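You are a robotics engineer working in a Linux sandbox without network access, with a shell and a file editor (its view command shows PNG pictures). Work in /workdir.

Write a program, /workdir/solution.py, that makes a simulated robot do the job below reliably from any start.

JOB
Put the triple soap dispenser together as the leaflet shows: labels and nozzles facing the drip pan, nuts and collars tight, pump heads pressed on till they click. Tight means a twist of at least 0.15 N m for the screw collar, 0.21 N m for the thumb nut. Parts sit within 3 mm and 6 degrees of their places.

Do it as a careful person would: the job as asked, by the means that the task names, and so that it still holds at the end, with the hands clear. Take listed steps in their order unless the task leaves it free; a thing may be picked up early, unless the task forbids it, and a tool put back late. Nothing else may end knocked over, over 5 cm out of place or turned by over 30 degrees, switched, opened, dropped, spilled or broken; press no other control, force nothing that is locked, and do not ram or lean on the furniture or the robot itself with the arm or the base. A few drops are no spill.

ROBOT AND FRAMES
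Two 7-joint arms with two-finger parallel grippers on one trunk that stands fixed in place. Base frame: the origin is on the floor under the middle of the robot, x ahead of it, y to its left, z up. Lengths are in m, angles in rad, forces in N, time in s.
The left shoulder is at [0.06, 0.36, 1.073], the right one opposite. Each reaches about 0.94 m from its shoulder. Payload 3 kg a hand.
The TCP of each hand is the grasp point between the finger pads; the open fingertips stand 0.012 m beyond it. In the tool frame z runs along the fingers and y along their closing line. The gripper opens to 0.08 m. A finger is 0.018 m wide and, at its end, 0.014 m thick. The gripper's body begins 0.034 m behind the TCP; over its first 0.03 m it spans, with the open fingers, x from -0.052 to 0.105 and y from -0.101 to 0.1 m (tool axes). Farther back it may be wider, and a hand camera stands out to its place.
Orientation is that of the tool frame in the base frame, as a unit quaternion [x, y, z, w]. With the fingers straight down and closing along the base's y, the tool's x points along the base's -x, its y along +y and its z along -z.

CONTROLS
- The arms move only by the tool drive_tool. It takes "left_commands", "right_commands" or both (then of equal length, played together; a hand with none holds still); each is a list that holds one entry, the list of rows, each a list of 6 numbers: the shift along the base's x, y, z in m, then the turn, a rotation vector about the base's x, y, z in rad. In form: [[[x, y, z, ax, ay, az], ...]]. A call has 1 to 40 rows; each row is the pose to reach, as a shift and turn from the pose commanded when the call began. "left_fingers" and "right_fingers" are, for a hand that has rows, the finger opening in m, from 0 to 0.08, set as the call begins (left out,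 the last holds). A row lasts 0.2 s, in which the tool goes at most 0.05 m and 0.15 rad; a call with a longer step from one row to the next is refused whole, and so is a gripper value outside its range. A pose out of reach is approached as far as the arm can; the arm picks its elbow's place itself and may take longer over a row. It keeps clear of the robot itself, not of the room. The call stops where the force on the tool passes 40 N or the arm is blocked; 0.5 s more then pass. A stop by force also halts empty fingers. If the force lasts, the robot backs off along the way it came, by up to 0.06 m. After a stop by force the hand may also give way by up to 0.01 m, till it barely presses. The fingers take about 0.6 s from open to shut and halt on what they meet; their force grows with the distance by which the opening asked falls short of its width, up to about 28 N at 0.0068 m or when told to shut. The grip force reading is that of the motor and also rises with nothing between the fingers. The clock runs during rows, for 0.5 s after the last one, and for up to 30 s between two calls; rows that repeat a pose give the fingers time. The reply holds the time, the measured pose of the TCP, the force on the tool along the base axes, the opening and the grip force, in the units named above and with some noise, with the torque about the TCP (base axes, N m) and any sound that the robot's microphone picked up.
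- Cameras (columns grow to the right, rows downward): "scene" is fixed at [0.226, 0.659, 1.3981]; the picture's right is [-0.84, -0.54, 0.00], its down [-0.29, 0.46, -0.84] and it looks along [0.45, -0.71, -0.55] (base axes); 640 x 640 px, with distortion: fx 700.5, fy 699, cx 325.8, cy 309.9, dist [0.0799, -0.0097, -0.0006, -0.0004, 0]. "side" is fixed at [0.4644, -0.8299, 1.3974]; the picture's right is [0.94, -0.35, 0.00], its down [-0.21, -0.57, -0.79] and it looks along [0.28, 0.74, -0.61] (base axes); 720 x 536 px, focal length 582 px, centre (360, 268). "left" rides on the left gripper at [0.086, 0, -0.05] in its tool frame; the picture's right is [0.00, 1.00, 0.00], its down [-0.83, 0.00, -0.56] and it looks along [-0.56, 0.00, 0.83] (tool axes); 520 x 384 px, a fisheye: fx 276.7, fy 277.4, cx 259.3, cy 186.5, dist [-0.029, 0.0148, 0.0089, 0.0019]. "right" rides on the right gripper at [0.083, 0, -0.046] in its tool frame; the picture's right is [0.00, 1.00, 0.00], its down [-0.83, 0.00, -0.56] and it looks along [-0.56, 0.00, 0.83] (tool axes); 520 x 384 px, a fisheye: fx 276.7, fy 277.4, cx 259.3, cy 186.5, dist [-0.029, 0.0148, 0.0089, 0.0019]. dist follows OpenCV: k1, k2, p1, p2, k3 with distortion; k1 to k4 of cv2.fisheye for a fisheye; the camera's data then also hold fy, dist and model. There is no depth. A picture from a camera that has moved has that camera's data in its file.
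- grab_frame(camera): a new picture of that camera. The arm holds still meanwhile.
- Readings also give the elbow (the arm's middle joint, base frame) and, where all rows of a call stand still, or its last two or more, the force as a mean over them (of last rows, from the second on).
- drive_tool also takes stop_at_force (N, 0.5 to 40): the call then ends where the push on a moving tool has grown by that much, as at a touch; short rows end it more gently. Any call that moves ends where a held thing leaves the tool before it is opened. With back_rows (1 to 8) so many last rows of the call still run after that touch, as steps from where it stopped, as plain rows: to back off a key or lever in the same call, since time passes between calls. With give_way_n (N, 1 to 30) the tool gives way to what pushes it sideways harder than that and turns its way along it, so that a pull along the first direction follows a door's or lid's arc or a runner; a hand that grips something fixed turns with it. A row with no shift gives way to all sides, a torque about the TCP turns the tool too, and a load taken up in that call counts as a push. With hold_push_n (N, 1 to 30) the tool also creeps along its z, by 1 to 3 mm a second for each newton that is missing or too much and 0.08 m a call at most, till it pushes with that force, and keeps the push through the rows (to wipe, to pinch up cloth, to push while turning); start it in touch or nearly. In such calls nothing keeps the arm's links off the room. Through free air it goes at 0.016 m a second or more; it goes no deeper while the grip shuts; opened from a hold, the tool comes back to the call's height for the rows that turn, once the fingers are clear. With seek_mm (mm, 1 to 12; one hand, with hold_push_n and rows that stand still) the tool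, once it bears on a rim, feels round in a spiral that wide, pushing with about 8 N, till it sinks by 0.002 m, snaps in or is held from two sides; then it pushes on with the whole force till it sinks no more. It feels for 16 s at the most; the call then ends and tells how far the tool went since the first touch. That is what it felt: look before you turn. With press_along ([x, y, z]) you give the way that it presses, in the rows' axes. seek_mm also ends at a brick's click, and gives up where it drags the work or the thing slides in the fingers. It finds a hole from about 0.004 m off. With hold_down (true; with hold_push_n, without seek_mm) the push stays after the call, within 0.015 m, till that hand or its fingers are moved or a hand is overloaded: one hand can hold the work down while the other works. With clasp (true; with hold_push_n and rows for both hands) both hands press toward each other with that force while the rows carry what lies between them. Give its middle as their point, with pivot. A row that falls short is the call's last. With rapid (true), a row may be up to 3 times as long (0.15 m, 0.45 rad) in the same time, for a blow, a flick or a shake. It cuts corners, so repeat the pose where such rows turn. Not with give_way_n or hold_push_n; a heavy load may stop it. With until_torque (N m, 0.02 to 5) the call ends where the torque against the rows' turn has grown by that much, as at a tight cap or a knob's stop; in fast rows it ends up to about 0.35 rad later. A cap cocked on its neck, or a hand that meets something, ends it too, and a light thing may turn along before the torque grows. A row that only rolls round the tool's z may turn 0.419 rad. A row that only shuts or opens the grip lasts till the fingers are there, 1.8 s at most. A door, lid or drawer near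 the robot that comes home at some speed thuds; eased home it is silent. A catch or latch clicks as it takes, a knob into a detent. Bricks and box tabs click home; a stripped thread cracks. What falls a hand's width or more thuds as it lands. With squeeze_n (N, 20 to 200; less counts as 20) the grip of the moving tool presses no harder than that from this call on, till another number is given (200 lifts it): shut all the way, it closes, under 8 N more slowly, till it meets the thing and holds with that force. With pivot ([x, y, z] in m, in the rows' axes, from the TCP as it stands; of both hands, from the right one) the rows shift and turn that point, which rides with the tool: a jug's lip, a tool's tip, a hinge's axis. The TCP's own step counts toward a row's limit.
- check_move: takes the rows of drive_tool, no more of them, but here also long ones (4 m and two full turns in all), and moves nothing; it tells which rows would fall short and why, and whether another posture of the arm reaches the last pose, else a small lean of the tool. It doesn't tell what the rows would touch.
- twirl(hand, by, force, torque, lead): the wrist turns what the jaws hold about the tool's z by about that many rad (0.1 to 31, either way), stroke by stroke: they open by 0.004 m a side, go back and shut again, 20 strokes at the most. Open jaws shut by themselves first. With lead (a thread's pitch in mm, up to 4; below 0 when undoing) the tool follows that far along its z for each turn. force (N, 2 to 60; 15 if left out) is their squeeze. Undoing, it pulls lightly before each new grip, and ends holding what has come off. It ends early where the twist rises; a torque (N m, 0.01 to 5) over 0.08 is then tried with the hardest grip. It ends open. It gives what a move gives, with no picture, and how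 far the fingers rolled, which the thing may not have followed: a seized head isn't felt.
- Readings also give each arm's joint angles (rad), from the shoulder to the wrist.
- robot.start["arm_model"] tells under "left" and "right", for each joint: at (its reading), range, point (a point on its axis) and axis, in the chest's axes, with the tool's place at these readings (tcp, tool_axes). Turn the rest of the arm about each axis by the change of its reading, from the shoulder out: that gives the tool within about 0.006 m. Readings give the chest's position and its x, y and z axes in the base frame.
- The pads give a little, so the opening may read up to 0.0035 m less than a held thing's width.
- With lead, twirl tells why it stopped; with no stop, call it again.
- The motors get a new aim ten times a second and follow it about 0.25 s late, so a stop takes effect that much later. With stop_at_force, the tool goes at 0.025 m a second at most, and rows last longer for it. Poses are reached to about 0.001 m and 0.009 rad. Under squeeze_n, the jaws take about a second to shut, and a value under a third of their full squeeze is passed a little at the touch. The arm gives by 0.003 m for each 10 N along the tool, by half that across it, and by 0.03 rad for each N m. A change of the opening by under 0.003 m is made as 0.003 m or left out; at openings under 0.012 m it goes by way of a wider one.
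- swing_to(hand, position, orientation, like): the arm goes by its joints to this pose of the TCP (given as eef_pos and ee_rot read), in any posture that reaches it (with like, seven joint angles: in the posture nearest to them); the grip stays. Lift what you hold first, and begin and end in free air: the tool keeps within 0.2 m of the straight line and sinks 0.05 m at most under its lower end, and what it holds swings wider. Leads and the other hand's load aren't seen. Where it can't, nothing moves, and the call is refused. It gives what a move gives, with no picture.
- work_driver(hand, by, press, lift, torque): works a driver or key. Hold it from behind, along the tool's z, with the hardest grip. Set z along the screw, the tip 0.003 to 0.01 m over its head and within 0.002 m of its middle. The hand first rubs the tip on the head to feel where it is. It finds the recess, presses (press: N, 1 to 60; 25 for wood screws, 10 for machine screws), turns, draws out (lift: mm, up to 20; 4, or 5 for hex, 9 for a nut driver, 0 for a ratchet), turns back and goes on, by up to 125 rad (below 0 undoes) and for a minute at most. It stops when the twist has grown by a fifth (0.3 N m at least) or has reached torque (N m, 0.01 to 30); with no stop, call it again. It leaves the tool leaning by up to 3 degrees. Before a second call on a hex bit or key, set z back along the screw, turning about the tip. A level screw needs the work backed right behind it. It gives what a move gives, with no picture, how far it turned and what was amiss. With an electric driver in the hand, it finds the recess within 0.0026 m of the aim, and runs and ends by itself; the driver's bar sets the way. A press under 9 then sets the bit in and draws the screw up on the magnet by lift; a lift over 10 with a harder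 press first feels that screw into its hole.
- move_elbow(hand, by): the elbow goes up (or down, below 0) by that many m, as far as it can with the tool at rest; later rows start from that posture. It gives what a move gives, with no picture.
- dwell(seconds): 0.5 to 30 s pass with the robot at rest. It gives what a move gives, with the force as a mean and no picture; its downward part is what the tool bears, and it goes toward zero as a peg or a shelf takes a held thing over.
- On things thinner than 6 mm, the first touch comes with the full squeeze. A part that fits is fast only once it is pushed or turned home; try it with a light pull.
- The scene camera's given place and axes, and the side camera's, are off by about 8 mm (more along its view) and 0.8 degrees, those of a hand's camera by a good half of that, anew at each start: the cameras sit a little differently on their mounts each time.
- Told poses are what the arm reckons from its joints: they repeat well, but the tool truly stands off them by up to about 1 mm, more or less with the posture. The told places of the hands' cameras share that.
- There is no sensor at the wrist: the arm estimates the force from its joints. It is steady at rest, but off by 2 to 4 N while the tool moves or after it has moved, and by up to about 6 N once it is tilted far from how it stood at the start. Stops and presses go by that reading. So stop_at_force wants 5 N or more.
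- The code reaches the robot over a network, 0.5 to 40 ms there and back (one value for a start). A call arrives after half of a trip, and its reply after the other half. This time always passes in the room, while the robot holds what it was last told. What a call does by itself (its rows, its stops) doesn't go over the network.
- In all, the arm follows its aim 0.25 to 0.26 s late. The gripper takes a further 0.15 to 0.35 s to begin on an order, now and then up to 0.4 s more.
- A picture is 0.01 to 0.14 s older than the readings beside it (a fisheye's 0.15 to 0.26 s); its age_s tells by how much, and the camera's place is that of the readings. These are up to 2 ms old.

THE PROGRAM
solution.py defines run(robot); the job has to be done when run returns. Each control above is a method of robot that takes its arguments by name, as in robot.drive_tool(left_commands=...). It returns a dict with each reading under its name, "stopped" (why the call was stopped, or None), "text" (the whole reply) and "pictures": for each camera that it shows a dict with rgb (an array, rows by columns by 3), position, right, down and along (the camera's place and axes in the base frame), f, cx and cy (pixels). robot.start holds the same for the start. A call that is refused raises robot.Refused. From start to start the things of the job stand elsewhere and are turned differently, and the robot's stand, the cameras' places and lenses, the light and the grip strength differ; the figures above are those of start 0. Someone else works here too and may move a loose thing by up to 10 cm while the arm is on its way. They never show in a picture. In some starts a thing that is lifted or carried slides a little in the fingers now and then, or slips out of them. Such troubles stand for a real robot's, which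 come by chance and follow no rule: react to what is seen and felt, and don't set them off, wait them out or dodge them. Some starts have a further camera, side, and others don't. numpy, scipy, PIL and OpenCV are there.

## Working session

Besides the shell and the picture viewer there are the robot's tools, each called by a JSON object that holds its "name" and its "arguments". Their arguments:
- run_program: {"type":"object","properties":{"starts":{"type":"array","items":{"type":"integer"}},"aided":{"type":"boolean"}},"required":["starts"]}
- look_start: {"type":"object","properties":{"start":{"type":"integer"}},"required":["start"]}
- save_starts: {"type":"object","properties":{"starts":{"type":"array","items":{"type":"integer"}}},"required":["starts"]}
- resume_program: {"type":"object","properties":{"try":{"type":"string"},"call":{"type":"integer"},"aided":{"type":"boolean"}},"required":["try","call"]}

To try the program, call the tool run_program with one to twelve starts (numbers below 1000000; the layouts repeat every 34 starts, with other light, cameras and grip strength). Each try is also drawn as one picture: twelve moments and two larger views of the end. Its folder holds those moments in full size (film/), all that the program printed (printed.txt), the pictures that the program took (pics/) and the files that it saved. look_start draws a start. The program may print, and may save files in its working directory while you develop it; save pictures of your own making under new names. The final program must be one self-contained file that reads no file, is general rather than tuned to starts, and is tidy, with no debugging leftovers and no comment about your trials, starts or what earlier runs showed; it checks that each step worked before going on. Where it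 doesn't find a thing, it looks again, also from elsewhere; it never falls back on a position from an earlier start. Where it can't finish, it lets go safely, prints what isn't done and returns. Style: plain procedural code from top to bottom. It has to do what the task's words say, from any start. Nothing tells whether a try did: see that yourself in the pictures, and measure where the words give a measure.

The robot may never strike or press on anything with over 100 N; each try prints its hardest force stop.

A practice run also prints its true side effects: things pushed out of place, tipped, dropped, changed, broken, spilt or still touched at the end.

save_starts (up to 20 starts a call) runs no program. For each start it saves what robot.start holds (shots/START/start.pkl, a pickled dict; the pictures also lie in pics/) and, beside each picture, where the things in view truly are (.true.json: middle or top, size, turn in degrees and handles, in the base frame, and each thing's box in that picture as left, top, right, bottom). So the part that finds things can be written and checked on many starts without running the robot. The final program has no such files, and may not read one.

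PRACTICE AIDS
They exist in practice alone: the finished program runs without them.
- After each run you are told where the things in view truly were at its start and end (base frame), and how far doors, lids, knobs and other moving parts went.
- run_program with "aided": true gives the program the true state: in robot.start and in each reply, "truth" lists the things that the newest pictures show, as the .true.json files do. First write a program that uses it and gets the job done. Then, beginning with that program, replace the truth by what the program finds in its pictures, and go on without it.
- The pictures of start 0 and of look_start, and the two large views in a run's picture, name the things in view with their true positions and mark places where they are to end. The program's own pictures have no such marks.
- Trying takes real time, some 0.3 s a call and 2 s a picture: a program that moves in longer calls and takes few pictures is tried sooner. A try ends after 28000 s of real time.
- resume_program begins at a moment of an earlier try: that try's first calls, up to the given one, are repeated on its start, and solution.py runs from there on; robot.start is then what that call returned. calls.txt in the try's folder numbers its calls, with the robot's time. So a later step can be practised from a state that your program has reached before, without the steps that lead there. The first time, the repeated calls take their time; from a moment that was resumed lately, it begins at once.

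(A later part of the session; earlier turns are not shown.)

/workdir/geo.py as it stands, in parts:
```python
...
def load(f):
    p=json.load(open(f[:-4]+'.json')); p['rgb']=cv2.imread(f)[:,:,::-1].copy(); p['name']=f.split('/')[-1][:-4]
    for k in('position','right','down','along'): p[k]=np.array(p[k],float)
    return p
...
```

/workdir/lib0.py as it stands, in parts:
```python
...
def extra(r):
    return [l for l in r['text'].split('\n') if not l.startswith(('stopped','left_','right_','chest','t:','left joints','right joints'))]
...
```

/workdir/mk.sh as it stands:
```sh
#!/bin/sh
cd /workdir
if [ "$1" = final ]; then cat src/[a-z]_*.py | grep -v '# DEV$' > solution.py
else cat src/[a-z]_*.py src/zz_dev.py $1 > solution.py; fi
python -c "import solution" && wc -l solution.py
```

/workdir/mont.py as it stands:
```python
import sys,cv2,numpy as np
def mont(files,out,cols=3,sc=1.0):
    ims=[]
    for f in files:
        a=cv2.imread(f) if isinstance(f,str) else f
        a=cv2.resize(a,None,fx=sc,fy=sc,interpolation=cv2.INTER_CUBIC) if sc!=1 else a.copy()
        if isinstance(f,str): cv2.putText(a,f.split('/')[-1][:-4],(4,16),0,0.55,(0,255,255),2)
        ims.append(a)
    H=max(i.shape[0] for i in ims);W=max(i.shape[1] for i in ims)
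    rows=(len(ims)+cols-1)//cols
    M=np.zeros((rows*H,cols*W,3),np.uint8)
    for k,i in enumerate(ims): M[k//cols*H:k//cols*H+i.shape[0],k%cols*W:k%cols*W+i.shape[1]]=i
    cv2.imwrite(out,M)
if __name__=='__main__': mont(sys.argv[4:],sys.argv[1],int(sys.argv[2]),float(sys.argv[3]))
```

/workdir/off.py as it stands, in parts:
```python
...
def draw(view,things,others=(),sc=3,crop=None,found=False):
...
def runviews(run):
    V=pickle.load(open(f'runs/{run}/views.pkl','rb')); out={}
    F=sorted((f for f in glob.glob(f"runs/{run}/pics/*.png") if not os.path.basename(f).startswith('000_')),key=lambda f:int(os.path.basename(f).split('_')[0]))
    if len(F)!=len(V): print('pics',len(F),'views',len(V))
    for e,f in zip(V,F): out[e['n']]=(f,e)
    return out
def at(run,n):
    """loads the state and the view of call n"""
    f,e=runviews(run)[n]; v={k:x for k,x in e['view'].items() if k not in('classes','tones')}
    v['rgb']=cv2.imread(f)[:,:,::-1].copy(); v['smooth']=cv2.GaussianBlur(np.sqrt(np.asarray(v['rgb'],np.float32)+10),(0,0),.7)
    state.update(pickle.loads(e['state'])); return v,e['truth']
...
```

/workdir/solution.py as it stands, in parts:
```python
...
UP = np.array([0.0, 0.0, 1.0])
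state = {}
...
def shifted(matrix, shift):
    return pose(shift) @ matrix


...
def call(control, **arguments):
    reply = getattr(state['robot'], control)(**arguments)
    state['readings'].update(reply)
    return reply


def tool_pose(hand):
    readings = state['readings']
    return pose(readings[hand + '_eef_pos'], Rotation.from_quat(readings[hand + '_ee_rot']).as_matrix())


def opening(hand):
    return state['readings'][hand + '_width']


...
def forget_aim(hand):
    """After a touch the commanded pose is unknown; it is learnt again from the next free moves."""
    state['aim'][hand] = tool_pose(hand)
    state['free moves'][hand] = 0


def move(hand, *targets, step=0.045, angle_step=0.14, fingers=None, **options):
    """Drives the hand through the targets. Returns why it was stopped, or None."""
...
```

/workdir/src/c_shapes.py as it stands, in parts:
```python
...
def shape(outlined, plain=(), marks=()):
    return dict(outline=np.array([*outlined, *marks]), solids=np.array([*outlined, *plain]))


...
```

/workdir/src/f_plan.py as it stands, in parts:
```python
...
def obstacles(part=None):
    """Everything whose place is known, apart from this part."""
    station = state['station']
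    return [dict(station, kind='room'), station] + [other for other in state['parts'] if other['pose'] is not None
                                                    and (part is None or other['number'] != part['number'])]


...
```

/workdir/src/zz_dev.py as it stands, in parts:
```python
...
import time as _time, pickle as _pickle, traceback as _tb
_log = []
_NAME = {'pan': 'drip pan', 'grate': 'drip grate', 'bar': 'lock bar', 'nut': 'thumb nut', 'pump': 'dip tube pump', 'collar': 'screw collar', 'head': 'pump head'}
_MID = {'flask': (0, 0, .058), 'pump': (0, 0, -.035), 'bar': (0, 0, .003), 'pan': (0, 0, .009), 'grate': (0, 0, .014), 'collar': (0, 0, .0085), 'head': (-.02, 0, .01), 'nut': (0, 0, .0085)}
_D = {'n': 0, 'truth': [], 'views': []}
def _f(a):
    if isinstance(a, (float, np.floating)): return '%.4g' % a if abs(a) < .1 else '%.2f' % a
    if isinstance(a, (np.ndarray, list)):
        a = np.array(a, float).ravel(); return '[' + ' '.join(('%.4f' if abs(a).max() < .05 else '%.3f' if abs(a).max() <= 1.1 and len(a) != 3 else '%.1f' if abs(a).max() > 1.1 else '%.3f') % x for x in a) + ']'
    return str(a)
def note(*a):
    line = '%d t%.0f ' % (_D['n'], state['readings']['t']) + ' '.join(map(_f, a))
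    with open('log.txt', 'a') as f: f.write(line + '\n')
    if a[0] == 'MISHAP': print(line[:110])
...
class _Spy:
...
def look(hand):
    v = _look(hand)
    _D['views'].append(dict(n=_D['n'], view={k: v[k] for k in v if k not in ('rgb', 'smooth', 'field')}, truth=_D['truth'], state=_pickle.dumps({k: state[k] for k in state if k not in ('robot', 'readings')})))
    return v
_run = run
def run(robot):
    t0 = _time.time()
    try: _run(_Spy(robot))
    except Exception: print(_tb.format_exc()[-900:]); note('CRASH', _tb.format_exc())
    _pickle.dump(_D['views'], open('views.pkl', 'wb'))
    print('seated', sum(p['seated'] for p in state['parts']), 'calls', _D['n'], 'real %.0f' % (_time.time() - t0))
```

```bash
cd /workdir; grep -v -E 'search|first|calibrated' runs/016_start22/log.txt | cut -c1-190 | head -110
```

```text
51 t103 touch right 0.0004741 stopped in row 9 (right hand): the force on the tool changed by as much as was asked; the commanded pose now lies on the row's line, as far along as the tool go
59 t120 touch left 0.0007189 stopped in row 10 (left hand): the force on the tool changed by as much as was asked; the commanded pose now lies on the row's line, as far along as the tool got
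60 t121 PLAN pan left 0.05022 seat [0.000 -0.000 -1.000 0.582 0.100 0.769] [0.000 -0.000 -1.000 0.681 -0.000 0.780] 0.0023
65 t127 confirm pan 0.82 1.00 [0.520 -0.743 -0.378] TRUTH(err [1.054 -0.962 0.280] tilt 0/0 dyaw 0)
69 t132 confirm pan 0.61 0.99 [0.231 0.965 0.162] TRUTH(err [1.3 0.0 0.4] tilt 0/0 dyaw 0)
71 t135 gripped pan 0.0022 0.0023 34.20 [-1.7 -1.5 1.9]
79 t142 held pan 0.61 [-0.8 0.6 -2.6] [0.198 -0.103 0.195] TRUTH(err [1.3 -1.1 3.7] tilt 0/0 dyaw -0) [-0.4 1.2 0.8] 0.0022
79 t142 station 0.96 [-0.097 0.001 0.207]
81 t144 lowered pan 0 2.58 True [-1.100 0.800 1.100]
85 t146 held pan 0.74 [0.8 0.1 2.2] [0.346 -0.080 -0.261] TRUTH(err [1.2 0.4 0.6] tilt 0/0 dyaw -0) [-2.7 -1.0 0.5] 0.0022
85 t146 station 0.74 [0.457 0.005 0.253]
87 t149 lowered pan 1 0.14 True [-0.6 -0.8 2.0]
91 t153 confirm pan 0.84 1.00 [0.5 -1.3 -0.2] TRUTH(err [0.861 -0.438 0.601] tilt 0/0 dyaw 0)
91 t153 PLAN grate left 0.37 seat [-0.000 -0.000 -1.000 0.607 -0.115 0.788] [-0.000 0.000 -1.000 0.705 -0.001 0.794] 0.0052
96 t158 confirm grate 0.81 0.80 [-0.858 0.452 -0.394] TRUTH(err [0.816 -0.447 0.304] tilt 0/0 dyaw 0)
100 t162 confirm grate 0.62 0.81 [0.364 0.145 0.082] TRUTH(err [1.2 -0.3 0.4] tilt 0/0 dyaw 0)
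101 t164 gripped grate 0.005 0.0052 34.20 [-2.6 -0.1 2.3]
108 t172 held grate 0.58 [-0.119 0.751 0.062] [-0.354 0.245 0.025] TRUTH(err [0.675 0.350 0.326] tilt 1/0 dyaw 0) [-1.3 1.1 1.4] 0.005
108 t172 station 0.71 [-0.617 -0.310 -0.129]
108 t172 support 0.97 TRUTH(err [1.6 -1.0 0.4] tilt 0/0 dyaw 0)
110 t174 lowered grate 0 11.64 True [-1.6 -0.5 0.6]
114 t177 held grate 0.64 [0.109 0.101 0.994] [0.017 0.484 -0.054] TRUTH(err [0.812 0.586 -0.671] tilt 0/1 dyaw 0) [-0.500 0.100 1.100] 0.005
114 t177 station 0.57 [0.005 -0.247 0.036]
114 t177 support 0.80 TRUTH(err [1.2 -1.2 0.4] tilt 0/0 dyaw 0)
116 t179 lowered grate 1 9.08 True [-1.8 0.4 0.6]
120 t181 held grate 0.65 [-0.012 0.354 0.397] [-0.142 -0.004 -0.030] TRUTH(err [1.5 0.8 -0.6] tilt 0/1 dyaw 0) [-0.200 -0.500 -0.400] 0.005
120 t181 station 0.73 [0.469 0.042 0.010]
120 t181 support 0.77 TRUTH(err [1.1 -1.6 0.5] tilt 0/0 dyaw 0)
122 t184 lowered grate 2 12.34 True [0.800 -0.600 0.000]
126 t186 held grate 0.68 [-0.172 -0.207 -0.254] [0.198 0.508 -0.243] TRUTH(err [1.2 -0.1 -1.2] tilt 1/1 dyaw 0) [-1.100 -0.200 0.800] 0.005
126 t186 station 0.71 [0.033 0.207 0.035]
126 t186 support 0.64 TRUTH(err [1.0 -1.3 0.5] tilt 0/0 dyaw 0)
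128 t188 lowered grate 3 8.86 True [-1.3 -0.5 0.1]
132 t191 held grate 0.61 [-0.084 0.488 0.020] [-0.079 -0.649 0.095] TRUTH(err [1.2 -0.3 -0.7] tilt 0/2 dyaw 0) [-2.2 1.1 -0.7] 0.005
132 t191 station 0.73 [-0.055 -0.167 0.025]
132 t191 support 0.60 TRUTH(err [1.1 -1.6 0.6] tilt 0/0 dyaw 0)
134 t194 lowered grate 4 0.45 True [-1.0 0.4 1.5]
138 t198 confirm grate 0.56 1.00 [0.424 -0.570 -0.004] TRUTH(err [0.493 -0.119 0.605] tilt 0/0 dyaw 1)
138 t198 PLAN bar right 2.06 spare [0.391 0.000 -0.921 0.849 -0.035 0.770] [-0.391 -0.000 -0.920 0.593 -0.065 0.768] 0.0406
146 t213 confirm bar 0.65 0.86 [0.015 0.018 0.095] TRUTH(err [-0.105 -0.894 0.638] tilt 0/0 dyaw -0)
150 t217 confirm bar 0.65 0.94 [-0.353 -0.487 0.217] TRUTH(err [-0.5 -1.4 0.9] tilt 0/0 dyaw -0)
151 t219 gripped bar 0.0405 0.0406 33.70 [1.0 0.4 2.7]
160 t233 held bar 0.64 [-0.296 0.862 -0.296] [0.583 0.091 -0.151] TRUTH(err [0.620 0.827 0.894] tilt 0/0 dyaw -0) [0.4 -0.2 -1.2] 0.0405
160 t233 station 0.40 [0.720 0.001 0.004]
162 t235 lowered bar 0 0.10 True [1.3 0.2 0.5]
166 t239 confirm bar 0.47 0.89 [-0.8 1.3 -0.0] TRUTH(err [0.3 1.1 0.6] tilt 0/12 dyaw 0)
166 t239 PLAN body wash left 0.55 seat [0.186 -0.092 -0.978 0.728 0.224 0.858] [0.180 -0.104 -0.978 0.766 -0.071 0.870] 0.0255
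173 t248 confirm body wash 0.62 0.88 [0.146 0.606 -0.146] TRUTH(err [1.6 0.3 0.7] tilt 0/0 dyaw -1)
177 t253 confirm body wash 0.57 0.88 [0.303 0.072 -0.262] TRUTH(err [1.9 0.4 0.4] tilt 0/0 dyaw -2)
178 t255 gripped body wash 0.0252 0.0255 34.10 [-2.6 -1.5 1.1]
186 t264 held body wash 0.60 [-0.843 0.731 0.291] [-0.210 0.370 -0.101] TRUTH(err [1.8 0.0 0.4] tilt 0/0 dyaw -2) [-0.3 1.1 1.2] 0.0252
186 t264 station 0.68 [-1.3 0.8 -0.1]
188 t268 lowered body wash 0 0.20 True [-1.7 -0.6 2.3]
192 t272 confirm body wash 0.53 0.88 [1.5 -0.9 -0.6] TRUTH(err [2.2 -0.5 0.0] tilt 0/0 dyaw -2)
192 t272 PLAN conditioner left 0.19 seat [-0.000 0.000 -1.000 0.635 0.225 0.858] [-0.000 -0.000 -1.000 0.766 0.000 0.870] 0.0255
197 t279 confirm conditioner 0.64 0.95 [0.020 -0.286 -0.301] TRUTH(err [0.438 0.119 0.437] tilt 0/0 dyaw 0)
201 t283 confirm conditioner 0.58 0.99 [-0.480 -0.178 -0.055] TRUTH(err [-0.074 -0.059 0.382] tilt 0/0 dyaw 0)
203 t286 gripped conditioner 0.0252 0.0255 33.70 [-0.8 -0.8 2.6]
211 t294 held conditioner 0.61 [0.320 -0.079 0.355] [0.340 0.433 -0.814] TRUTH(err [-0.117 -0. 0.334] tilt 1/0 dyaw 1) [-1.6 1.7 1.3] 0.0252
211 t294 station 0.70 [-0.204 -0.349 0.021]
213 t297 lowered conditioner 0 -0.21 True [-0.4 0.7 2.2]
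217 t301 confirm conditioner 0.66 0.95 [-0.109 0.016 -0.064] TRUTH(err [0.402 -0.011 0.568] tilt 0/0 dyaw 0)
223 t312 PLAN shampoo left 0.68 seat [0.083 -0.190 -0.978 0.858 0.271 0.858] [0.054 0.201 -0.978 0.766 0.070 0.870] 0.0255
228 t320 confirm shampoo 0.60 0.75 [0.645 0.111 -0.337] TRUTH(err [1.5 -0.1 0.2] tilt 0/0 dyaw -1)
232 t324 confirm shampoo 0.51 0.83 [0.142 -1.019 0.126] TRUTH(err [1.6 -1.1 0.3] tilt 0/0 dyaw -3)
234 t327 gripped shampoo 0.0254 0.0255 33.50 [-1.8 1.4 0.8]
242 t338 held shampoo 0.43 [-0.681 0.397 -0.093] [-0.2 1.2 -1.0] TRUTH(err [-0.3 1.2 0.8] tilt 1/0 dyaw -2) [-1.7 -1.9 -0.4] 0.0254
242 t338 station 0.75 [-0.050 -0.090 0.093]
244 t340 lowered shampoo 0 19.46 True [-2.0 0.0 0.1]
248 t342 held shampoo 0.53 [-0.390 0.194 0.531] [-0.239 0.151 -0.689] TRUTH(err [0.1 1.5 0.6] tilt 0/1 dyaw -0) [-1.5 -1.5 0.0] 0.0254
248 t342 station 0.81 [-0.052 -0.110 0.048]
250 t345 lowered shampoo 1 -0.009668 True [-3.2 0.8 0.8]
254 t350 confirm shampoo 0.64 0.81 [-0.059 -0.051 -0.100] TRUTH(err [0.356 -0.254 0.673] tilt 0/0 dyaw -1)
254 t350 PLAN bar right 0.60 seat [0.000 0.004 -1.000 0.592 -0.133 0.766] [-0.000 -0.000 -1.000 0.765 -0.035 0.860] 0.0438
261 t360 confirm bar 0.42 0.90 [1.4 -2.6 -0.0] TRUTH(err [-0.062 -0.925 0.626] tilt 0/12 dyaw 1)
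265 t364 confirm bar 0.40 0.91 [0.870 -0.760 -0.094] TRUTH(err [0.8 -1.7 0.5] tilt 0/12 dyaw 1)
267 t367 gripped bar 0.0436 0.0438 33.80 [-0.100 -0.800 -0.300]
275 t375 held bar 0.36 [0.124 -0.565 0.333] [0.400 -0.441 0.635] TRUTH(err [0.7 -1.8 -0.1] tilt 1/12 dyaw -0) [-0.400 0.000 0.400] 0.0436
275 t375 station 1.00 [1.2 0.0 0.0]
277 t378 lowered bar 0 4.42 True [1.100 -0.200 0.800]
281 t381 held bar 0.38 [-1.2 -0.4 -0.1] [0.177 -0.802 -0.755] TRUTH(err [0.8 -0.2 2.2] tilt 1/11 dyaw -0) [0.2 -0.8 -1.4] 0.0436
281 t381 station 1.00 [0.183 0.000 0.004]
283 t384 lowered bar 1 5.49 True [-0.200 -0.600 1.000]
287 t387 held bar 0.45 [-0.617 0.080 0.035] [0.3 1.1 0.8] TRUTH(err [1.6 0.3 1.1] tilt 1/11 dyaw -0) [1.7 -0.8 -1.0] 0.0436
287 t387 station 0.98 [-0.0244 -0.0002 -0.0255]
289 t390 lowered bar 2 8.78 True [0.2 -2.5 0.9]
293 t393 held bar 0.35 [-0.204 -0.022 0.434] [0.4 -3.4 -0.7] TRUTH(err [1.2 0.9 0.7] tilt 3/12 dyaw -0) [0.5 -1.6 -3.2] 0.0436
293 t393 station 1.00 [0.075 -0.000 -0.034]
295 t395 lowered bar 3 20.47 True [0.9 1.1 -1.5]
299 t398 held bar 0.44 [-0.902 -0.280 -0.731] [0.6 3.2 0.3] TRUTH(err [0.8 1.8 1.4] tilt 3/12 dyaw 0) [-0.2 2.9 -2.5] 0.0434
299 t398 station 0.97 [0.0036 -0.0002 -0.0127]
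301 t400 lowered bar 4 23.60 True [0.5 0.0 1.2]
305 t402 held bar 0.51 [0.093 0.186 0.454] [0.520 -0.062 -0.102] TRUTH(err [1.6 1.6 0.3] tilt 1/11 dyaw 0) [0.500 -0.800 -1.100] 0.0434
305 t402 station 1.00 [-0.390 -0.001 0.059]
307 t406 lowered bar 5 4.50 True [-0.9 0.1 -1.4]
312 t411 confirm bar 0.59 0.85 [-1.6 0.1 -0.1] TRUTH(err [0.7 1.9 5.0] tilt 0/0 dyaw -0)
312 t411 PLAN bar left 0.46 seat [0.005 -0.000 -1.000 0.765 0.036 0.864] [-0.000 -0.000 -1.000 0.765 0.034 0.860] 0.0438
318 t420 confirm bar 0.56 0.88 [-0.3 1.3 -1.0] TRUTH(err [1.5 3.7 4.1] tilt 0/0 dyaw -0)
322 t424 confirm bar 0.46 0.83 [-0.6 -1.5 -1.5] TRUTH(err [0.9 2.2 2.6] tilt 0/0 dyaw -0)
324 t427 gripped bar 0.0437 0.0438 34.00 [-1.6 0.3 0.6]
331 t432 held bar 0.70 [0.479 0.794 -0.463] [0.094 1.038 -0.202] TRUTH(err [0.3 2.5 2.5] tilt 1/1 dyaw -1) [-0.300 0.800 0.900] 0.0437
331 t432 station 0.90 [-0.608 0.001 0.117]
333 t435 lowered bar 0 25.66 True [-0.1 0.3 1.3]
337 t437 held bar 0.69 [0.505 0.345 -0.114] [-0.1 1.2 -0.1] TRUTH(err [1.1 2.5 2.3] tilt 1/0 dyaw -0) [-0.500 0.800 -0.900] 0.0437
337 t437 station 0.96 [0.437 -0.001 -0.080]
339 t439 lowered bar 1 26.53 True [-1.000 -0.400 0.300]
343 t442 held bar 0.64 [0.035 -0.208 -0.134] [-0.016 0.832 0.349] TRUTH(err [1.1 2.9 2.6] tilt 1/1 dyaw -0) [0.500 -0.300 -0.300] 0.0437
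343 t442 station 1.00 [0.0460 0.0000 0.0311]
345 t444 lowered bar 2 26.03 True [-1.2 0.0 1.9]
349 t446 held bar 0.68 [0.399 -0.017 0.166] [-0.2 1.3 -0.5] TRUTH(err [1.5 3.1 2.3] tilt 1/0 dyaw 0) [-1.7 -1.1 -0.2] 0.0437
```

```bash
cd /workdir; cat > t13.py <<'EOF'
exec(open('off.py').read())
run=sys.argv[1]; ims=[]; sc=float(sys.argv[3]) if len(sys.argv)>3 else 1.5
for n in map(int,sys.argv[2].split(',')):
    v,T=at(run,n); th=obstacles()[1:]
    a=draw(v,th,sc=3) if len(sys.argv)<5 else cv2.resize(v['rgb'][:,:,::-1],None,fx=3,fy=3,interpolation=cv2.INTER_CUBIC)
    a=cv2.resize(a,None,fx=sc/3,fy=sc/3,interpolation=cv2.INTER_AREA); cv2.putText(a,str(n),(30,40),0,1,(0,255,255),2); ims.append(a)
c=min(len(ims),int(1700/ims[0].shape[1]))
while len(ims)%c: ims.append(ims[0]*0)
cv2.imwrite('v/o.png',np.vstack([np.hstack(ims[i:i+c]) for i in range(0,len(ims),c)]))
EOF
python t13.py 016_start22 108,114,132,138 1.5 raw;  grep -v -E 'search|first|calibrated' runs/016_start5/log.txt | cut -c1-150 | sed -n 3,50p | grep -v station
```

```text
60 t125 PLAN pan left 0.06528 seat [0.000 0.000 -1.000 0.582 0.098 0.768] [0.000 -0.000 -1.000 0.680 -0.002 0.780] 0.0023
65 t132 confirm pan 0.64 0.99 [1.083 0.145 -0.032] TRUTH(err [1.1 -1.7 0.1] tilt 0/0 dyaw -0)
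69 t136 confirm pan 0.60 0.99 [0.096 -0.604 0.110] TRUTH(err [1.2 -2.3 0.2] tilt 0/0 dyaw 0)
71 t139 gripped pan 0.0022 0.0023 42.40 [-0.2 0.5 -1.9]
79 t146 held pan 0.66 [0.3 0.0 -2.5] [0.527 0.154 -0.005] TRUTH(err [0.3 -2.0 2.3] tilt 1/0 dyaw 0) [0.300 -0.800 1.100] 0.0022
81 t149 lowered pan 0 2.53 True [-0.2 -1.6 -0.8]
85 t151 held pan 0.67 [0.247 -0.112 -0.378] [0.165 -0.123 0.014] TRUTH(err [1.0 -1.7 2.9] tilt 0/0 dyaw 0) [-1.1 -0.5 -2.7] 0.0022
87 t153 lowered pan 1 8.16 True [-0.9 0.7 -2.9]
91 t156 held pan 0.74 [0.8 0.3 2.3] [0.181 -0.298 0.203] TRUTH(err [1.0 -1.1 0.4] tilt 0/1 dyaw -0) [-1.9 -0.4 -1.9] 0.0022
93 t158 lowered pan 2 0.79 True [-0.4 0.0 -2.5]
97 t162 confirm pan 0.68 1.00 [-0.848 -0.459 0.029] TRUTH(err [0.7 -1.3 0.3] tilt 0/0 dyaw 0)
97 t162 PLAN grate left 0.37 seat [0.000 -0.000 -1.000 0.606 -0.117 0.787] [0.000 -0.000 -1.000 0.703 -0.002 0.793] 0.0052
102 t167 confirm grate 0.77 0.81 [-0.269 0.955 -0.337] TRUTH(err [0.5 -1.6 -0.4] tilt 0/0 dyaw -0)
106 t172 confirm grate 0.62 0.79 [-0.075 0.288 0.188] TRUTH(err [0.4 -1.3 -0.2] tilt 0/0 dyaw 0)
107 t174 gripped grate 0.005 0.0052 41.70 [-0.300 -0.600 -0.400]
114 t181 held grate 0.62 [0.003 0.420 -0.404] [0.005 0.253 0.232] TRUTH(err [0.5 -1.3 -0.3] tilt 0/0 dyaw -0) [-2.7 0.4 -0.2] 0.005
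114 t181 support 0.62 TRUTH(err [-1.6 -0.9 0.3] tilt 0/0 dyaw 0)
116 t184 lowered grate 0 13.62 True [-1.5 -0.1 0.5]
120 t186 held grate 0.71 [-0.068 -0.009 0.341] [0.242 0.007 -0.074] TRUTH(err [0.356 -0.319 -0.222] tilt 1/1 dyaw 0) [-0.400 0.200 -0.400] 0.005
120 t186 support 0.68 TRUTH(err [-1.6 -0.8 0.3] tilt 0/0 dyaw 0)
122 t188 lowered grate 1 13.56 True [-1.3 -0.3 0.5]
126 t190 held grate 0.61 [-0.391 0.005 0.699] [0.1 1.2 0.0] TRUTH(err [1.3 -1.3 -1.3] tilt 1/1 dyaw 0) [-0.4 -1.3 -1.7] 0.005
126 t190 support 0.68 TRUTH(err [-2.1 -1.0 0.5] tilt 0/0 dyaw 0)
128 t193 lowered grate 2 14.22 True [-0.200 -0.300 0.400]
132 t195 held grate 0.67 [-0.010 0.054 0.327] [0.125 0.086 -0.326] TRUTH(err [1.057 -1. -1.034] tilt 0/1 dyaw 0) [-1.6 0.4 -1.9] 0.005
132 t195 support 0.62 TRUTH(err [-2.0 -1.8 0.5] tilt 0/0 dyaw 0)
134 t197 lowered grate 3 13.57 True [-1.100 -0.900 -0.300]
138 t200 held grate 0.53 [0.5 0.0 -1.2] [0.024 -0.932 0.474] TRUTH(err [1.1 -0.7 -0.4] tilt 1/1 dyaw 1) [-0.8 -1.0 -1.7] 0.005
138 t200 support 0.67 TRUTH(err [-2.0 -1.7 0.5] tilt 0/0 dyaw 0)
140 t202 lowered grate 4 12.76 True [0.800 0.000 -0.200]
144 t205 held grate 0.61 [0.061 -0.284 -0.018] [0.237 -0.357 0.292] TRUTH(err [0.461 -1.025 -0.217] tilt 0/1 dyaw -0) [-1.1 -0.1 -1.9] 0.005
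144 t205 support 0.65 TRUTH(err [-2.1 -1.4 0.4] tilt 0/0 dyaw 0)
146 t207 lowered grate 5 13.45 True [-0.500 -0.500 0.400]
151 t212 confirm grate 0.42 1.00 [5.4 2.7 -0.2] TRUTH(err [5.3 2.2 6.6] tilt 0/23 dyaw -0)
151 t212 PLAN grate left 0.37 seat [-0.004 0.002 -1.000 0.705 0.002 0.807] [-0.000 -0.000 -1.000 0.700 -0.002 0.793] 0.0052
156 t216 confirm grate 0.51 1.00 [0.6 5.6 -0.2] TRUTH(err [5.8 7.8 6.4] tilt 0/23 dyaw -0)
160 t221 confirm grate 0.32 1.00 [0.031 0.841 -0.689] TRUTH(err [5.9 8.7 5.8] tilt 0/23 dyaw 1)
162 t224 gripped grate 0.0047 0.0052 42.30 [0.400 -0.700 -0.700]
170 t230 held grate 0.45 [1.4 -0.3 0.0] [0.2 1.8 -0.1] TRUTH(err [0.7 10.8 9.8] tilt 2/3 dyaw 0) [0.8 0.9 3.9] 0.0047
```

View /workdir/v/o.png

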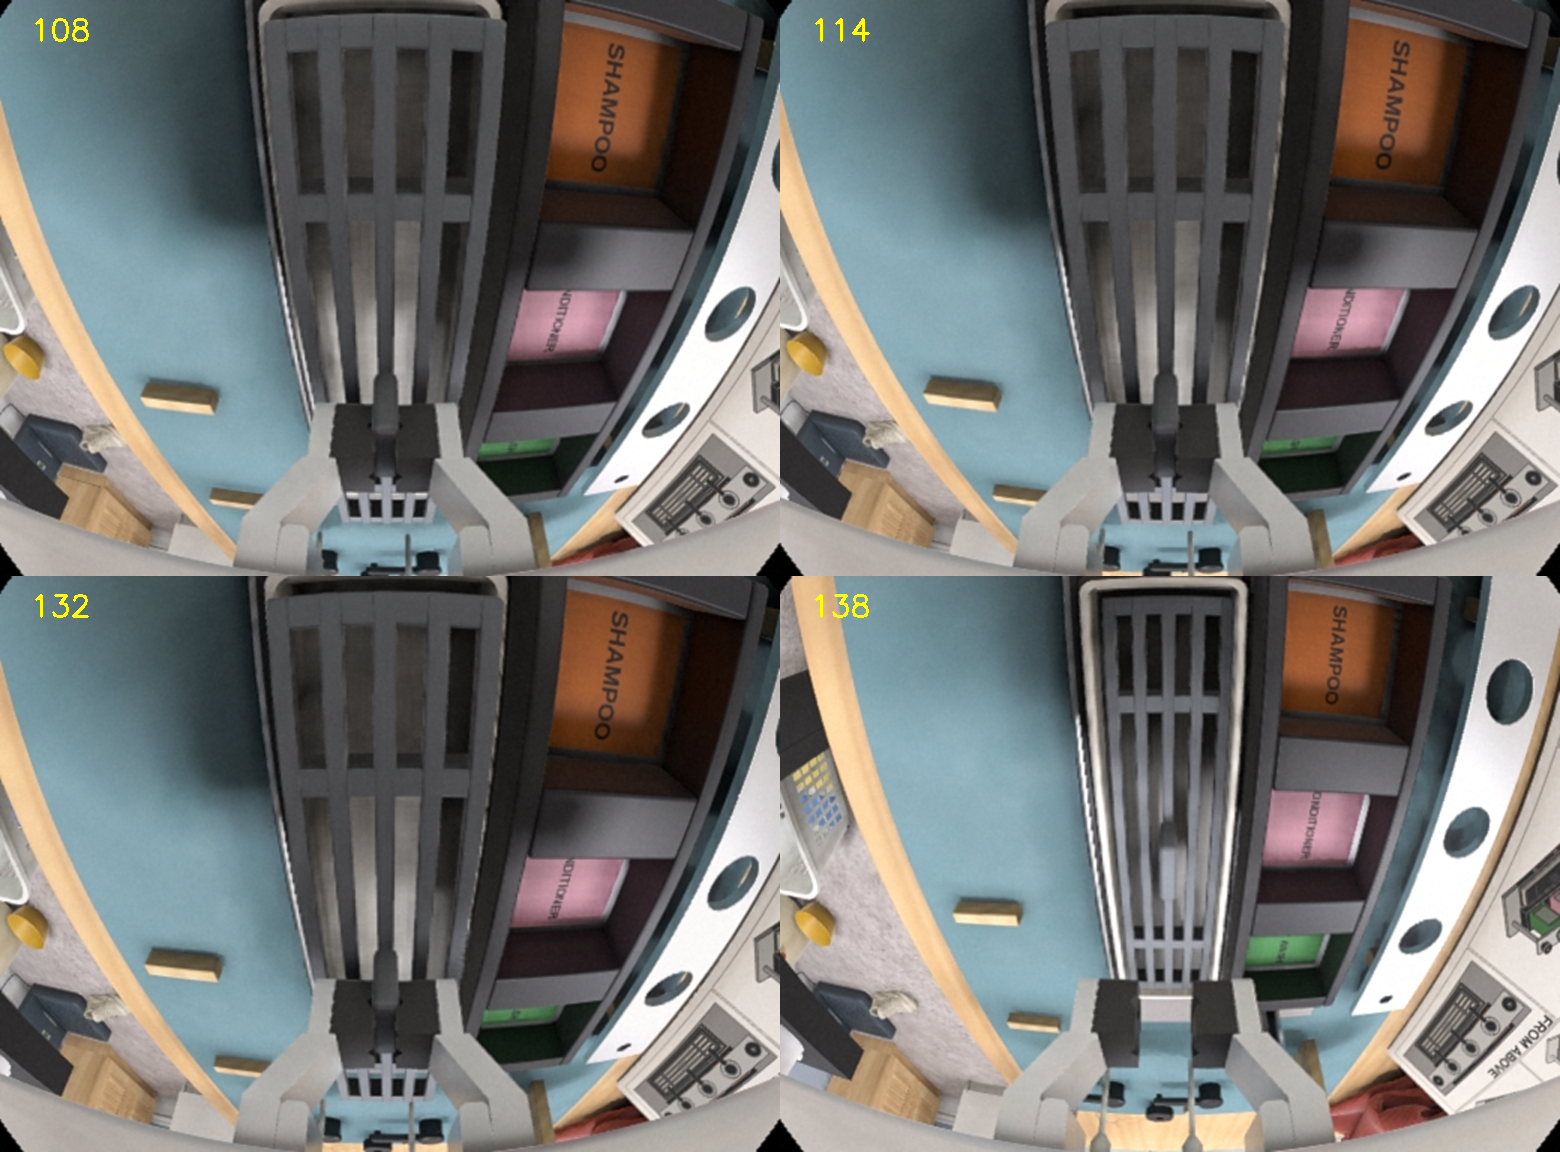

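```bash
cd /workdir; python t13.py 016_start22 166,261,275,281,305,312 1.05 raw; python - <<'EOF'
exec(open('/workdir/off.py').read())
for n,(f,e) in runviews('016_start22').items():
    if n>140 and n<400:
        for t in e['truth']:
            if t['name']=='lock bar': print(n,t['centre'],t['size'],t['yaw'],t['tilt'],end=' | ')
EOF
```

```text
146 [0.848, 0.0, 0.764] [0.29, 0.044, 0.006] -90.0 0 | 150 [0.848, 0.0, 0.764] [0.29, 0.044, 0.006] -90.0 0 | 160 [0.592, -0.1, 0.772] [0.29, 0.044, 0.006] 91.0 0 | 166 [0.592, -0.1, 0.762] [0.29, 0.044, 0.006] 90.0 12 | 173 [0.592, -0.1, 0.762] [0.29, 0.044, 0.006] 90.0 12 | 177 [0.592, -0.1, 0.762] [0.29, 0.044, 0.006] 90.0 12 | 186 [0.592, -0.1, 0.762] [0.29, 0.044, 0.006] 90.0 12 | 192 [0.592, -0.1, 0.762] [0.29, 0.044, 0.006] 90.0 12 | 197 [0.592, -0.1, 0.762] [0.29, 0.044, 0.006] 90.0 12 | 201 [0.592, -0.1, 0.762] [0.29, 0.044, 0.006] 90.0 12 | 211 [0.592, -0.1, 0.762] [0.29, 0.044, 0.006] 90.0 12 | 217 [0.592, -0.1, 0.762] [0.29, 0.044, 0.006] 90.0 12 | 223 [0.592, -0.1, 0.762] [0.29, 0.044, 0.006] 90.0 12 | 228 [0.592, -0.1, 0.762] [0.29, 0.044, 0.006] 90.0 12 | 232 [0.592, -0.1, 0.762] [0.29, 0.044, 0.006] 90.0 12 | 242 [0.592, -0.1, 0.762] [0.29, 0.044, 0.006] 90.0 12 | 248 [0.592, -0.1, 0.762] [0.29, 0.044, 0.006] 90.0 12 | 254 [0.592, -0.1, 0.762] [0.29, 0.044, 0.006] 90.0 12 | 261 [0.592, -0.1, 0.762] [0.29, 0.044, 0.006] 90.0 12 | 265 [0.592, -0.1, 0.762] [0.29, 0.044, 0.006] 90.0 12 | 275 [0.765, 0.001, 0.887] [0.29, 0.044, 0.006] 90.0 12 | 281 [0.765, 0.001, 0.885] [0.29, 0.044, 0.006] 91.0 11 | 287 [0.765, 0.0, 0.885] [0.29, 0.044, 0.006] 90.0 11 | 293 [0.764, -0.001, 0.888] [0.29, 0.044, 0.006] 91.0 12 | 299 [0.765, -0.001, 0.884] [0.29, 0.044, 0.006] 90.0 12 | 305 [0.764, -0.002, 0.886] [0.29, 0.044, 0.006]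 90.0 11 | 312 [0.764, -0.001, 0.856] [0.29, 0.044, 0.006] 90.0 0 | 318 [0.764, -0.001, 0.856] [0.29, 0.044, 0.006] 90.0 0 | 322 [0.764, -0.001, 0.856] [0.29, 0.044, 0.006] 90.0 0 | 331 [0.767, -0.002, 0.884] [0.29, 0.044, 0.006] 91.0 1 | 337 [0.765, -0.002, 0.884] [0.29, 0.044, 0.006] 90.0 0 | 343 [0.765, -0.003, 0.884] [0.29, 0.044, 0.006] 90.0 1 | 349 [0.765, -0.003, 0.884] [0.29, 0.044, 0.006] 90.0 0 | 355 [0.765, -0.004, 0.884] [0.29, 0.044, 0.006] 90.0 0 | 361 [0.765, -0.003, 0.885] [0.29, 0.044, 0.006] 90.0 0 | 368 [0.765, 0.0, 0.856] [0.29, 0.044, 0.006] 90.0 0 | 372 [0.765, 0.0, 0.856] [0.29, 0.044, 0.006] 90.0 0 | 376 [0.765, 0.0, 0.856] [0.29, 0.044, 0.006] 90.0 0 | 384 [0.765, 0.0, 0.856] [0.29, 0.044, 0.006] 90.0 0 | 390 [0.765, 0.0, 0.856] [0.29, 0.044, 0.006] 90.0 0 | 395 [0.765, 0.0, 0.856] [0.29, 0.044, 0.006] 90.0 0 | 
```

View /workdir/v/o.png

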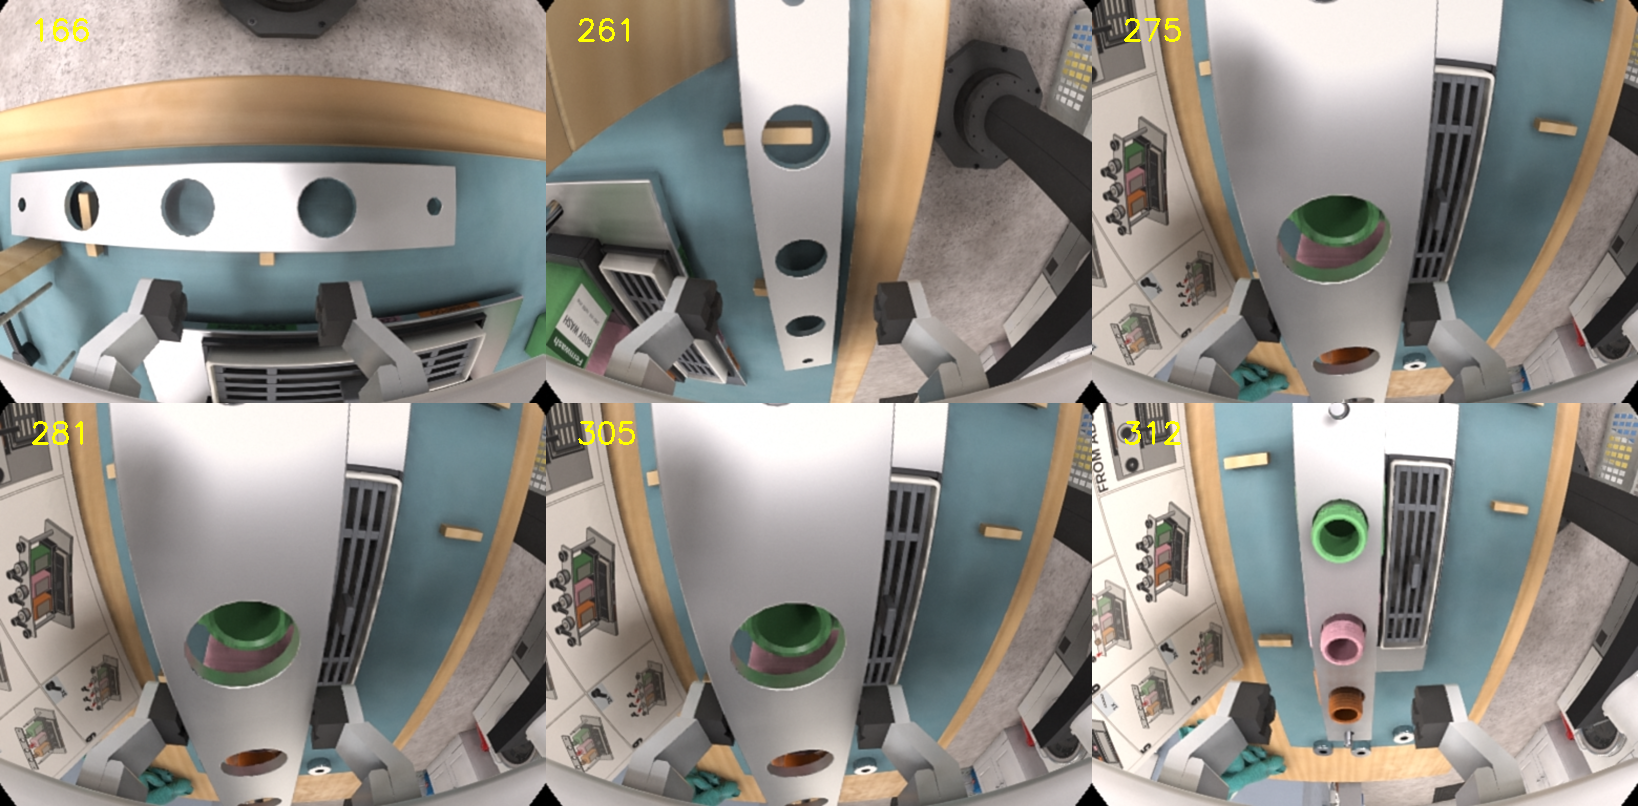

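```bash
cd /workdir; cat > mkres.py <<'EOF'
"""mkres.py RUN n,n,.. [extra.py]: builds solution.py that restores the pickled state at those looks when resumed there"""
import sys,pickle,base64,zlib,os
run=sys.argv[1]; V={e['n']:e for e in pickle.load(open(f'runs/{run}/views.pkl','rb'))}
T={int(l.split()[0]):float(l.split()[1]) for l in open(f'runs/{run}/calls.txt') if l[0].isdigit()}
S={n:(T[n],V[n]['state']) for n in map(int,sys.argv[2].split(','))}
open('res.py','w').write("_RESUME=_pickle.loads(__import__('zlib').decompress(__import__('base64').b64decode(%r)))\n"%base64.b64encode(zlib.compress(pickle.dumps(S))).decode()+(open(sys.argv[3]).read() if len(sys.argv)>3 else ''))
os.system('./mk.sh res.py')
EOF
python - <<'EOF'
s=open('/workdir/src/zz_dev.py').read()
s=s.replace('''    try: _run(_Spy(robot))
''','''    try:
        if _RESUME:
            r = robot.dwell(seconds=0.5); n = min(_RESUME, key=lambda n: abs(_RESUME[n][0] - r['t'])); _D['n'] = n + 1
            state.update(_pickle.loads(_RESUME[n][1]), robot=_Spy(robot), readings=dict(r)); _resumed()
        else: _run(_Spy(robot))
''').replace("_log = []\n","_RESUME = None\ndef _resumed(): finish()\n")
open('/workdir/src/zz_dev.py','w').write(s)
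EOF
cat > e1.py <<'EOF'
def _resumed():
    hand=state['hand']; top=tool_pose(hand); w=opening(hand)
    name,depth=('pan',.010) if w<.003 else ('grate',.022) if w<.01 else ('shampoo',.03) if w<.03 else ('bar',.028)
    full={'pan':'drip pan','grate':'drip grate','shampoo':'shampoo flask','bar':'lock bar'}[name]
    def tr():
        look(hand); return [(t['centre'],t['yaw'],t['tilt']) for t in _D['truth'] if t['name']==full]
    note(name,top[:3,3],tr())
    for off in ((.0025,0),(0,.0025),(-.002,-.002),(0,0)):
        base=shifted(top,(*off,0)); move(hand,base,step=.01)
        st=move(hand,shifted(base,-(depth+.006)*UP),step=.003,stop_at_force=6)
        note('down',off,bool(st),1000*(tool_pose(hand)-top)[:3,3],tr())
        t0=state['readings']['t']
        r=call('drive_tool',**{hand+'_commands':[[[0.]*6]*3]},hold_push_n=8,seek_mm=4,press_along=[0,0,-1]); forget_aim(hand)
        note('seek',r['t']-t0,r['stopped'],1000*(tool_pose(hand)-top)[:3,3],r[hand+'_ft_force'],tr(),'||',[ (k,r[k]) for k in r if not k.startswith(('left','right','chest')) and k not in('text','pictures','truth','t','stopped')],r['text'][:300].replace('\n',' '))
        move(hand,shifted(tool_pose(hand),(top-tool_pose(hand))[2,3]*UP),step=.01); move(hand,top,step=.01)
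        note('up',1000*(tool_pose(hand)-top)[:3,3],tr(),opening(hand))
EOF
python mkres.py 016_start22 79,108,242,331 e1.py
```

```text
1569 solution.py
```

{"name": "resume_program", "arguments": {"try": "016_start22", "call": 108, "aided": true}}

```text
start 22: the program ran to its end; ended at 174 s after 3 calls; force stops 0; side effects: dsp grate is still touched; picture: runs/017_start22/film.png
truly, at the start (base frame, m): shampoo flask middle [0.857, 0.271, 0.807], turned 130.0 degrees; dip tube pump middle [0.654, -0.223, 0.818], turned -90.0 degrees; conditioner flask middle [0.635, 0.225, 0.807], turned -96.0 degrees; dip tube pump middle [0.72, -0.223, 0.818], turned -90.0 degrees; body wash flask middle [0.728, 0.225, 0.807], turned -87.0 degrees; dip tube pump middle [0.786, -0.223, 0.818], turned -90.0 degrees; lock bar middle [0.848, 0.0, 0.764], turned -90.0 degrees; drip pan middle [0.605, 0.1, 0.758], turned -90.0 degrees; drip grate middle [0.605, -0.114, 0.773], turned -90.0 degrees; screw collar middle [0.747, 0.369, 0.757], turned 13.0 degrees; pump head middle [0.63, -0.29, 0.759], turned -90.0 degrees; screw collar middle [0.675, 0.319, 0.757], turned -169.0 degrees; pump head middle [0.72, -0.29, 0.759], turned -90.0 degrees; screw collar middle [0.815, 0.363, 0.757], turned -73.0 degrees; pump head middle [0.81, -0.29, 0.759], turned -90.0 degrees; thumb nut middle [0.692, -0.34, 0.757], turned 149.0 degrees
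truly, at the end (base frame, m): shampoo flask middle [0.857, 0.271, 0.807], turned 130.0 degrees; dip tube pump middle [0.654, -0.223, 0.818], turned -90.0 degrees; conditioner flask middle [0.635, 0.225, 0.807], turned -96.0 degrees; dip tube pump middle [0.72, -0.223, 0.818], turned -90.0 degrees; body wash flask middle [0.728, 0.225, 0.807], turned -87.0 degrees; dip tube pump middle [0.786, -0.223, 0.818], turned -90.0 degrees; lock bar middle [0.848, 0.0, 0.764], turned -90.0 degrees; drip pan middle [0.704, -0.001, 0.77], turned -90.0 degrees; drip grate middle [0.705, -0.002, 0.799], turned -90.0 degrees; screw collar middle [0.747, 0.369, 0.757], turned 13.0 degrees; pump head middle [0.63, -0.29, 0.759], turned -90.0 degrees; screw collar middle [0.675, 0.319, 0.757], turned -169.0 degrees; pump head middle [0.72, -0.29, 0.759], turned -90.0 degrees; screw collar middle [0.815, 0.363, 0.757], turned -73.0 degrees; pump head middle [0.81, -0.29, 0.759], turned -90.0 degrees; thumb nut middle [0.692, -0.34, 0.757], turned 149.0 degrees
bot=_Spy(robot), readings=dict(r)); _resumed()
                                                                                     ~~~~~~~~^^
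  File "solution.py", line 1560, in _resumed
    note(name,top[:3,3],tr())
    ~~~~^^^^^^^^^^^^^^^^^^^^^
  File "solution.py", line 1518, in note
    line = '%d t%.0f ' % (_D['n'], state['readings']['t']) + ' '.join(map(_f, a))
                                                             ~~~~~~~~^^^^^^^^^^^^
  File "solution.py", line 1515, in _f
    a = np.array(a, float).ravel(); return '[' + ' '.join(('%.4f' if abs(a).max() < .05 else '%.3f' if abs(a).max() <= 1.1 and len(a) != 3 else '%.1f' if abs(a).max() > 1.1 else '%.3f') % x for x in a) + ']'
        ~~~~~~~~^^^^^^^^^^
ValueError: setting an array element with a sequence. The requested array has an inhomogeneous shape after 2 dimensions. The detected shape was (1, 3) + inhomogeneous part.

seated 1 calls 111 real 4
```

```bash
cd /workdir; sed -i "s/look(hand); return \[(t\['centre'\],t\['yaw'\],t\['tilt'\]) for t in _D\['truth'\] if t\['name'\]==full\]/look(hand); return str([(t['centre'],t['yaw'],t['tilt']) for t in _D['truth'] if t['name']==full])/; s/'||',\[ (k,r\[k\]) for k in r if not k.startswith(('left','right','chest')) and k not in('text','pictures','truth','t','stopped')\]/'||',str([ (k,r[k]) for k in r if not k.startswith(('left','right','chest')) and k not in('text','pictures','truth','t','stopped')])/" e1.py; python - <<'EOF'
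s=open('/workdir/src/zz_dev.py').read()
s=s.replace("    if isinstance(a, (np.ndarray, list)):","    if isinstance(a, np.ndarray) or isinstance(a, list) and a and isinstance(a[0], (float, int)):")
open('/workdir/src/zz_dev.py','w').write(s)
EOF
python mkres.py 016_start22 79,108,242,331 e1.py
```

```text
1569 solution.py
```

{"name": "resume_program", "arguments": {"try": "016_start22", "call": 108, "aided": true}}

```text
start 22: the program ran to its end; ended at 220 s after 47 calls; force stops 0; side effects: dsp grate is still touched; picture: runs/018_start22/film.png
truly, at the start (base frame, m): shampoo flask middle [0.857, 0.271, 0.807], turned 130.0 degrees; dip tube pump middle [0.654, -0.223, 0.818], turned -90.0 degrees; conditioner flask middle [0.635, 0.225, 0.807], turned -96.0 degrees; dip tube pump middle [0.72, -0.223, 0.818], turned -90.0 degrees; body wash flask middle [0.728, 0.225, 0.807], turned -87.0 degrees; dip tube pump middle [0.786, -0.223, 0.818], turned -90.0 degrees; lock bar middle [0.848, 0.0, 0.764], turned -90.0 degrees; drip pan middle [0.605, 0.1, 0.758], turned -90.0 degrees; drip grate middle [0.605, -0.114, 0.773], turned -90.0 degrees; screw collar middle [0.747, 0.369, 0.757], turned 13.0 degrees; pump head middle [0.63, -0.29, 0.759], turned -90.0 degrees; screw collar middle [0.675, 0.319, 0.757], turned -169.0 degrees; pump head middle [0.72, -0.29, 0.759], turned -90.0 degrees; screw collar middle [0.815, 0.363, 0.757], turned -73.0 degrees; pump head middle [0.81, -0.29, 0.759], turned -90.0 degrees; thumb nut middle [0.692, -0.34, 0.757], turned 149.0 degrees
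truly, at the end (base frame, m): shampoo flask middle [0.857, 0.271, 0.807], turned 130.0 degrees; dip tube pump middle [0.654, -0.223, 0.818], turned -90.0 degrees; conditioner flask middle [0.635, 0.225, 0.807], turned -96.0 degrees; dip tube pump middle [0.72, -0.223, 0.818], turned -90.0 degrees; body wash flask middle [0.728, 0.225, 0.807], turned -87.0 degrees; dip tube pump middle [0.786, -0.223, 0.818], turned -90.0 degrees; lock bar middle [0.848, 0.0, 0.764], turned -90.0 degrees; drip pan middle [0.703, -0.001, 0.77], turned -90.0 degrees; drip grate middle [0.705, -0.002, 0.799], turned -90.0 degrees; screw collar middle [0.747, 0.369, 0.757], turned 13.0 degrees; pump head middle [0.63, -0.29, 0.759], turned -90.0 degrees; pump head middle [0.72, -0.29, 0.759], turned -90.0 degrees; screw collar middle [0.815, 0.363, 0.757], turned -73.0 degrees; pump head middle [0.81, -0.29, 0.759], turned -90.0 degrees; thumb nut middle [0.692, -0.34, 0.757], turned 149.0 degrees; thumb nut middle [0.834, -0.349, 0.757], turned -33.0 degrees
seated 1 calls 155 real 132
```

{"name": "resume_program", "arguments": {"try": "016_start22", "call": 331, "aided": true}}

```text
start 22: the program ran to its end; ended at 504 s after 47 calls; force stops 0; side effects: dsp bar is still touched; picture: runs/019_start22/film.png
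truly, at the start (base frame, m): shampoo flask middle [0.857, 0.271, 0.807], turned 130.0 degrees; dip tube pump middle [0.654, -0.223, 0.818], turned -90.0 degrees; conditioner flask middle [0.635, 0.225, 0.807], turned -96.0 degrees; dip tube pump middle [0.72, -0.223, 0.818], turned -90.0 degrees; body wash flask middle [0.728, 0.225, 0.807], turned -87.0 degrees; dip tube pump middle [0.786, -0.223, 0.818], turned -90.0 degrees; lock bar middle [0.848, 0.0, 0.764], turned -90.0 degrees; drip pan middle [0.605, 0.1, 0.758], turned -90.0 degrees; drip grate middle [0.605, -0.114, 0.773], turned -90.0 degrees; screw collar middle [0.747, 0.369, 0.757], turned 13.0 degrees; pump head middle [0.63, -0.29, 0.759], turned -90.0 degrees; screw collar middle [0.675, 0.319, 0.757], turned -169.0 degrees; pump head middle [0.72, -0.29, 0.759], turned -90.0 degrees; screw collar middle [0.815, 0.363, 0.757], turned -73.0 degrees; pump head middle [0.81, -0.29, 0.759], turned -90.0 degrees; thumb nut middle [0.692, -0.34, 0.757], turned 149.0 degrees
truly, at the end (base frame, m): shampoo flask middle [0.765, 0.07, 0.819], turned -90.0 degrees; dip tube pump middle [0.654, -0.223, 0.818], turned -90.0 degrees; conditioner flask middle [0.765, 0.0, 0.819], turned -90.0 degrees; dip tube pump middle [0.72, -0.223, 0.818], turned -90.0 degrees; body wash flask middle [0.765, -0.07, 0.819], turned -90.0 degrees; dip tube pump middle [0.786, -0.223, 0.818], turned -90.0 degrees; lock bar middle [0.767, -0.003, 0.888], turned 90.0 degrees; drip pan middle [0.704, -0.002, 0.77], turned -90.0 degrees; drip grate middle [0.705, -0.003, 0.779], turned -91.0 degrees; screw collar middle [0.747, 0.369, 0.757], turned 13.0 degrees; pump head middle [0.63, -0.29, 0.759], turned -90.0 degrees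; screw collar middle [0.675, 0.319, 0.757], turned -169.0 degrees; pump head middle [0.72, -0.29, 0.759], turned -90.0 degrees; screw collar middle [0.815, 0.363, 0.757], turned -73.0 degrees; pump head middle [0.81, -0.29, 0.759], turned -90.0 degrees; thumb nut middle [0.692, -0.34, 0.757], turned 149.0 degrees
seated 5 calls 378 real 217
```

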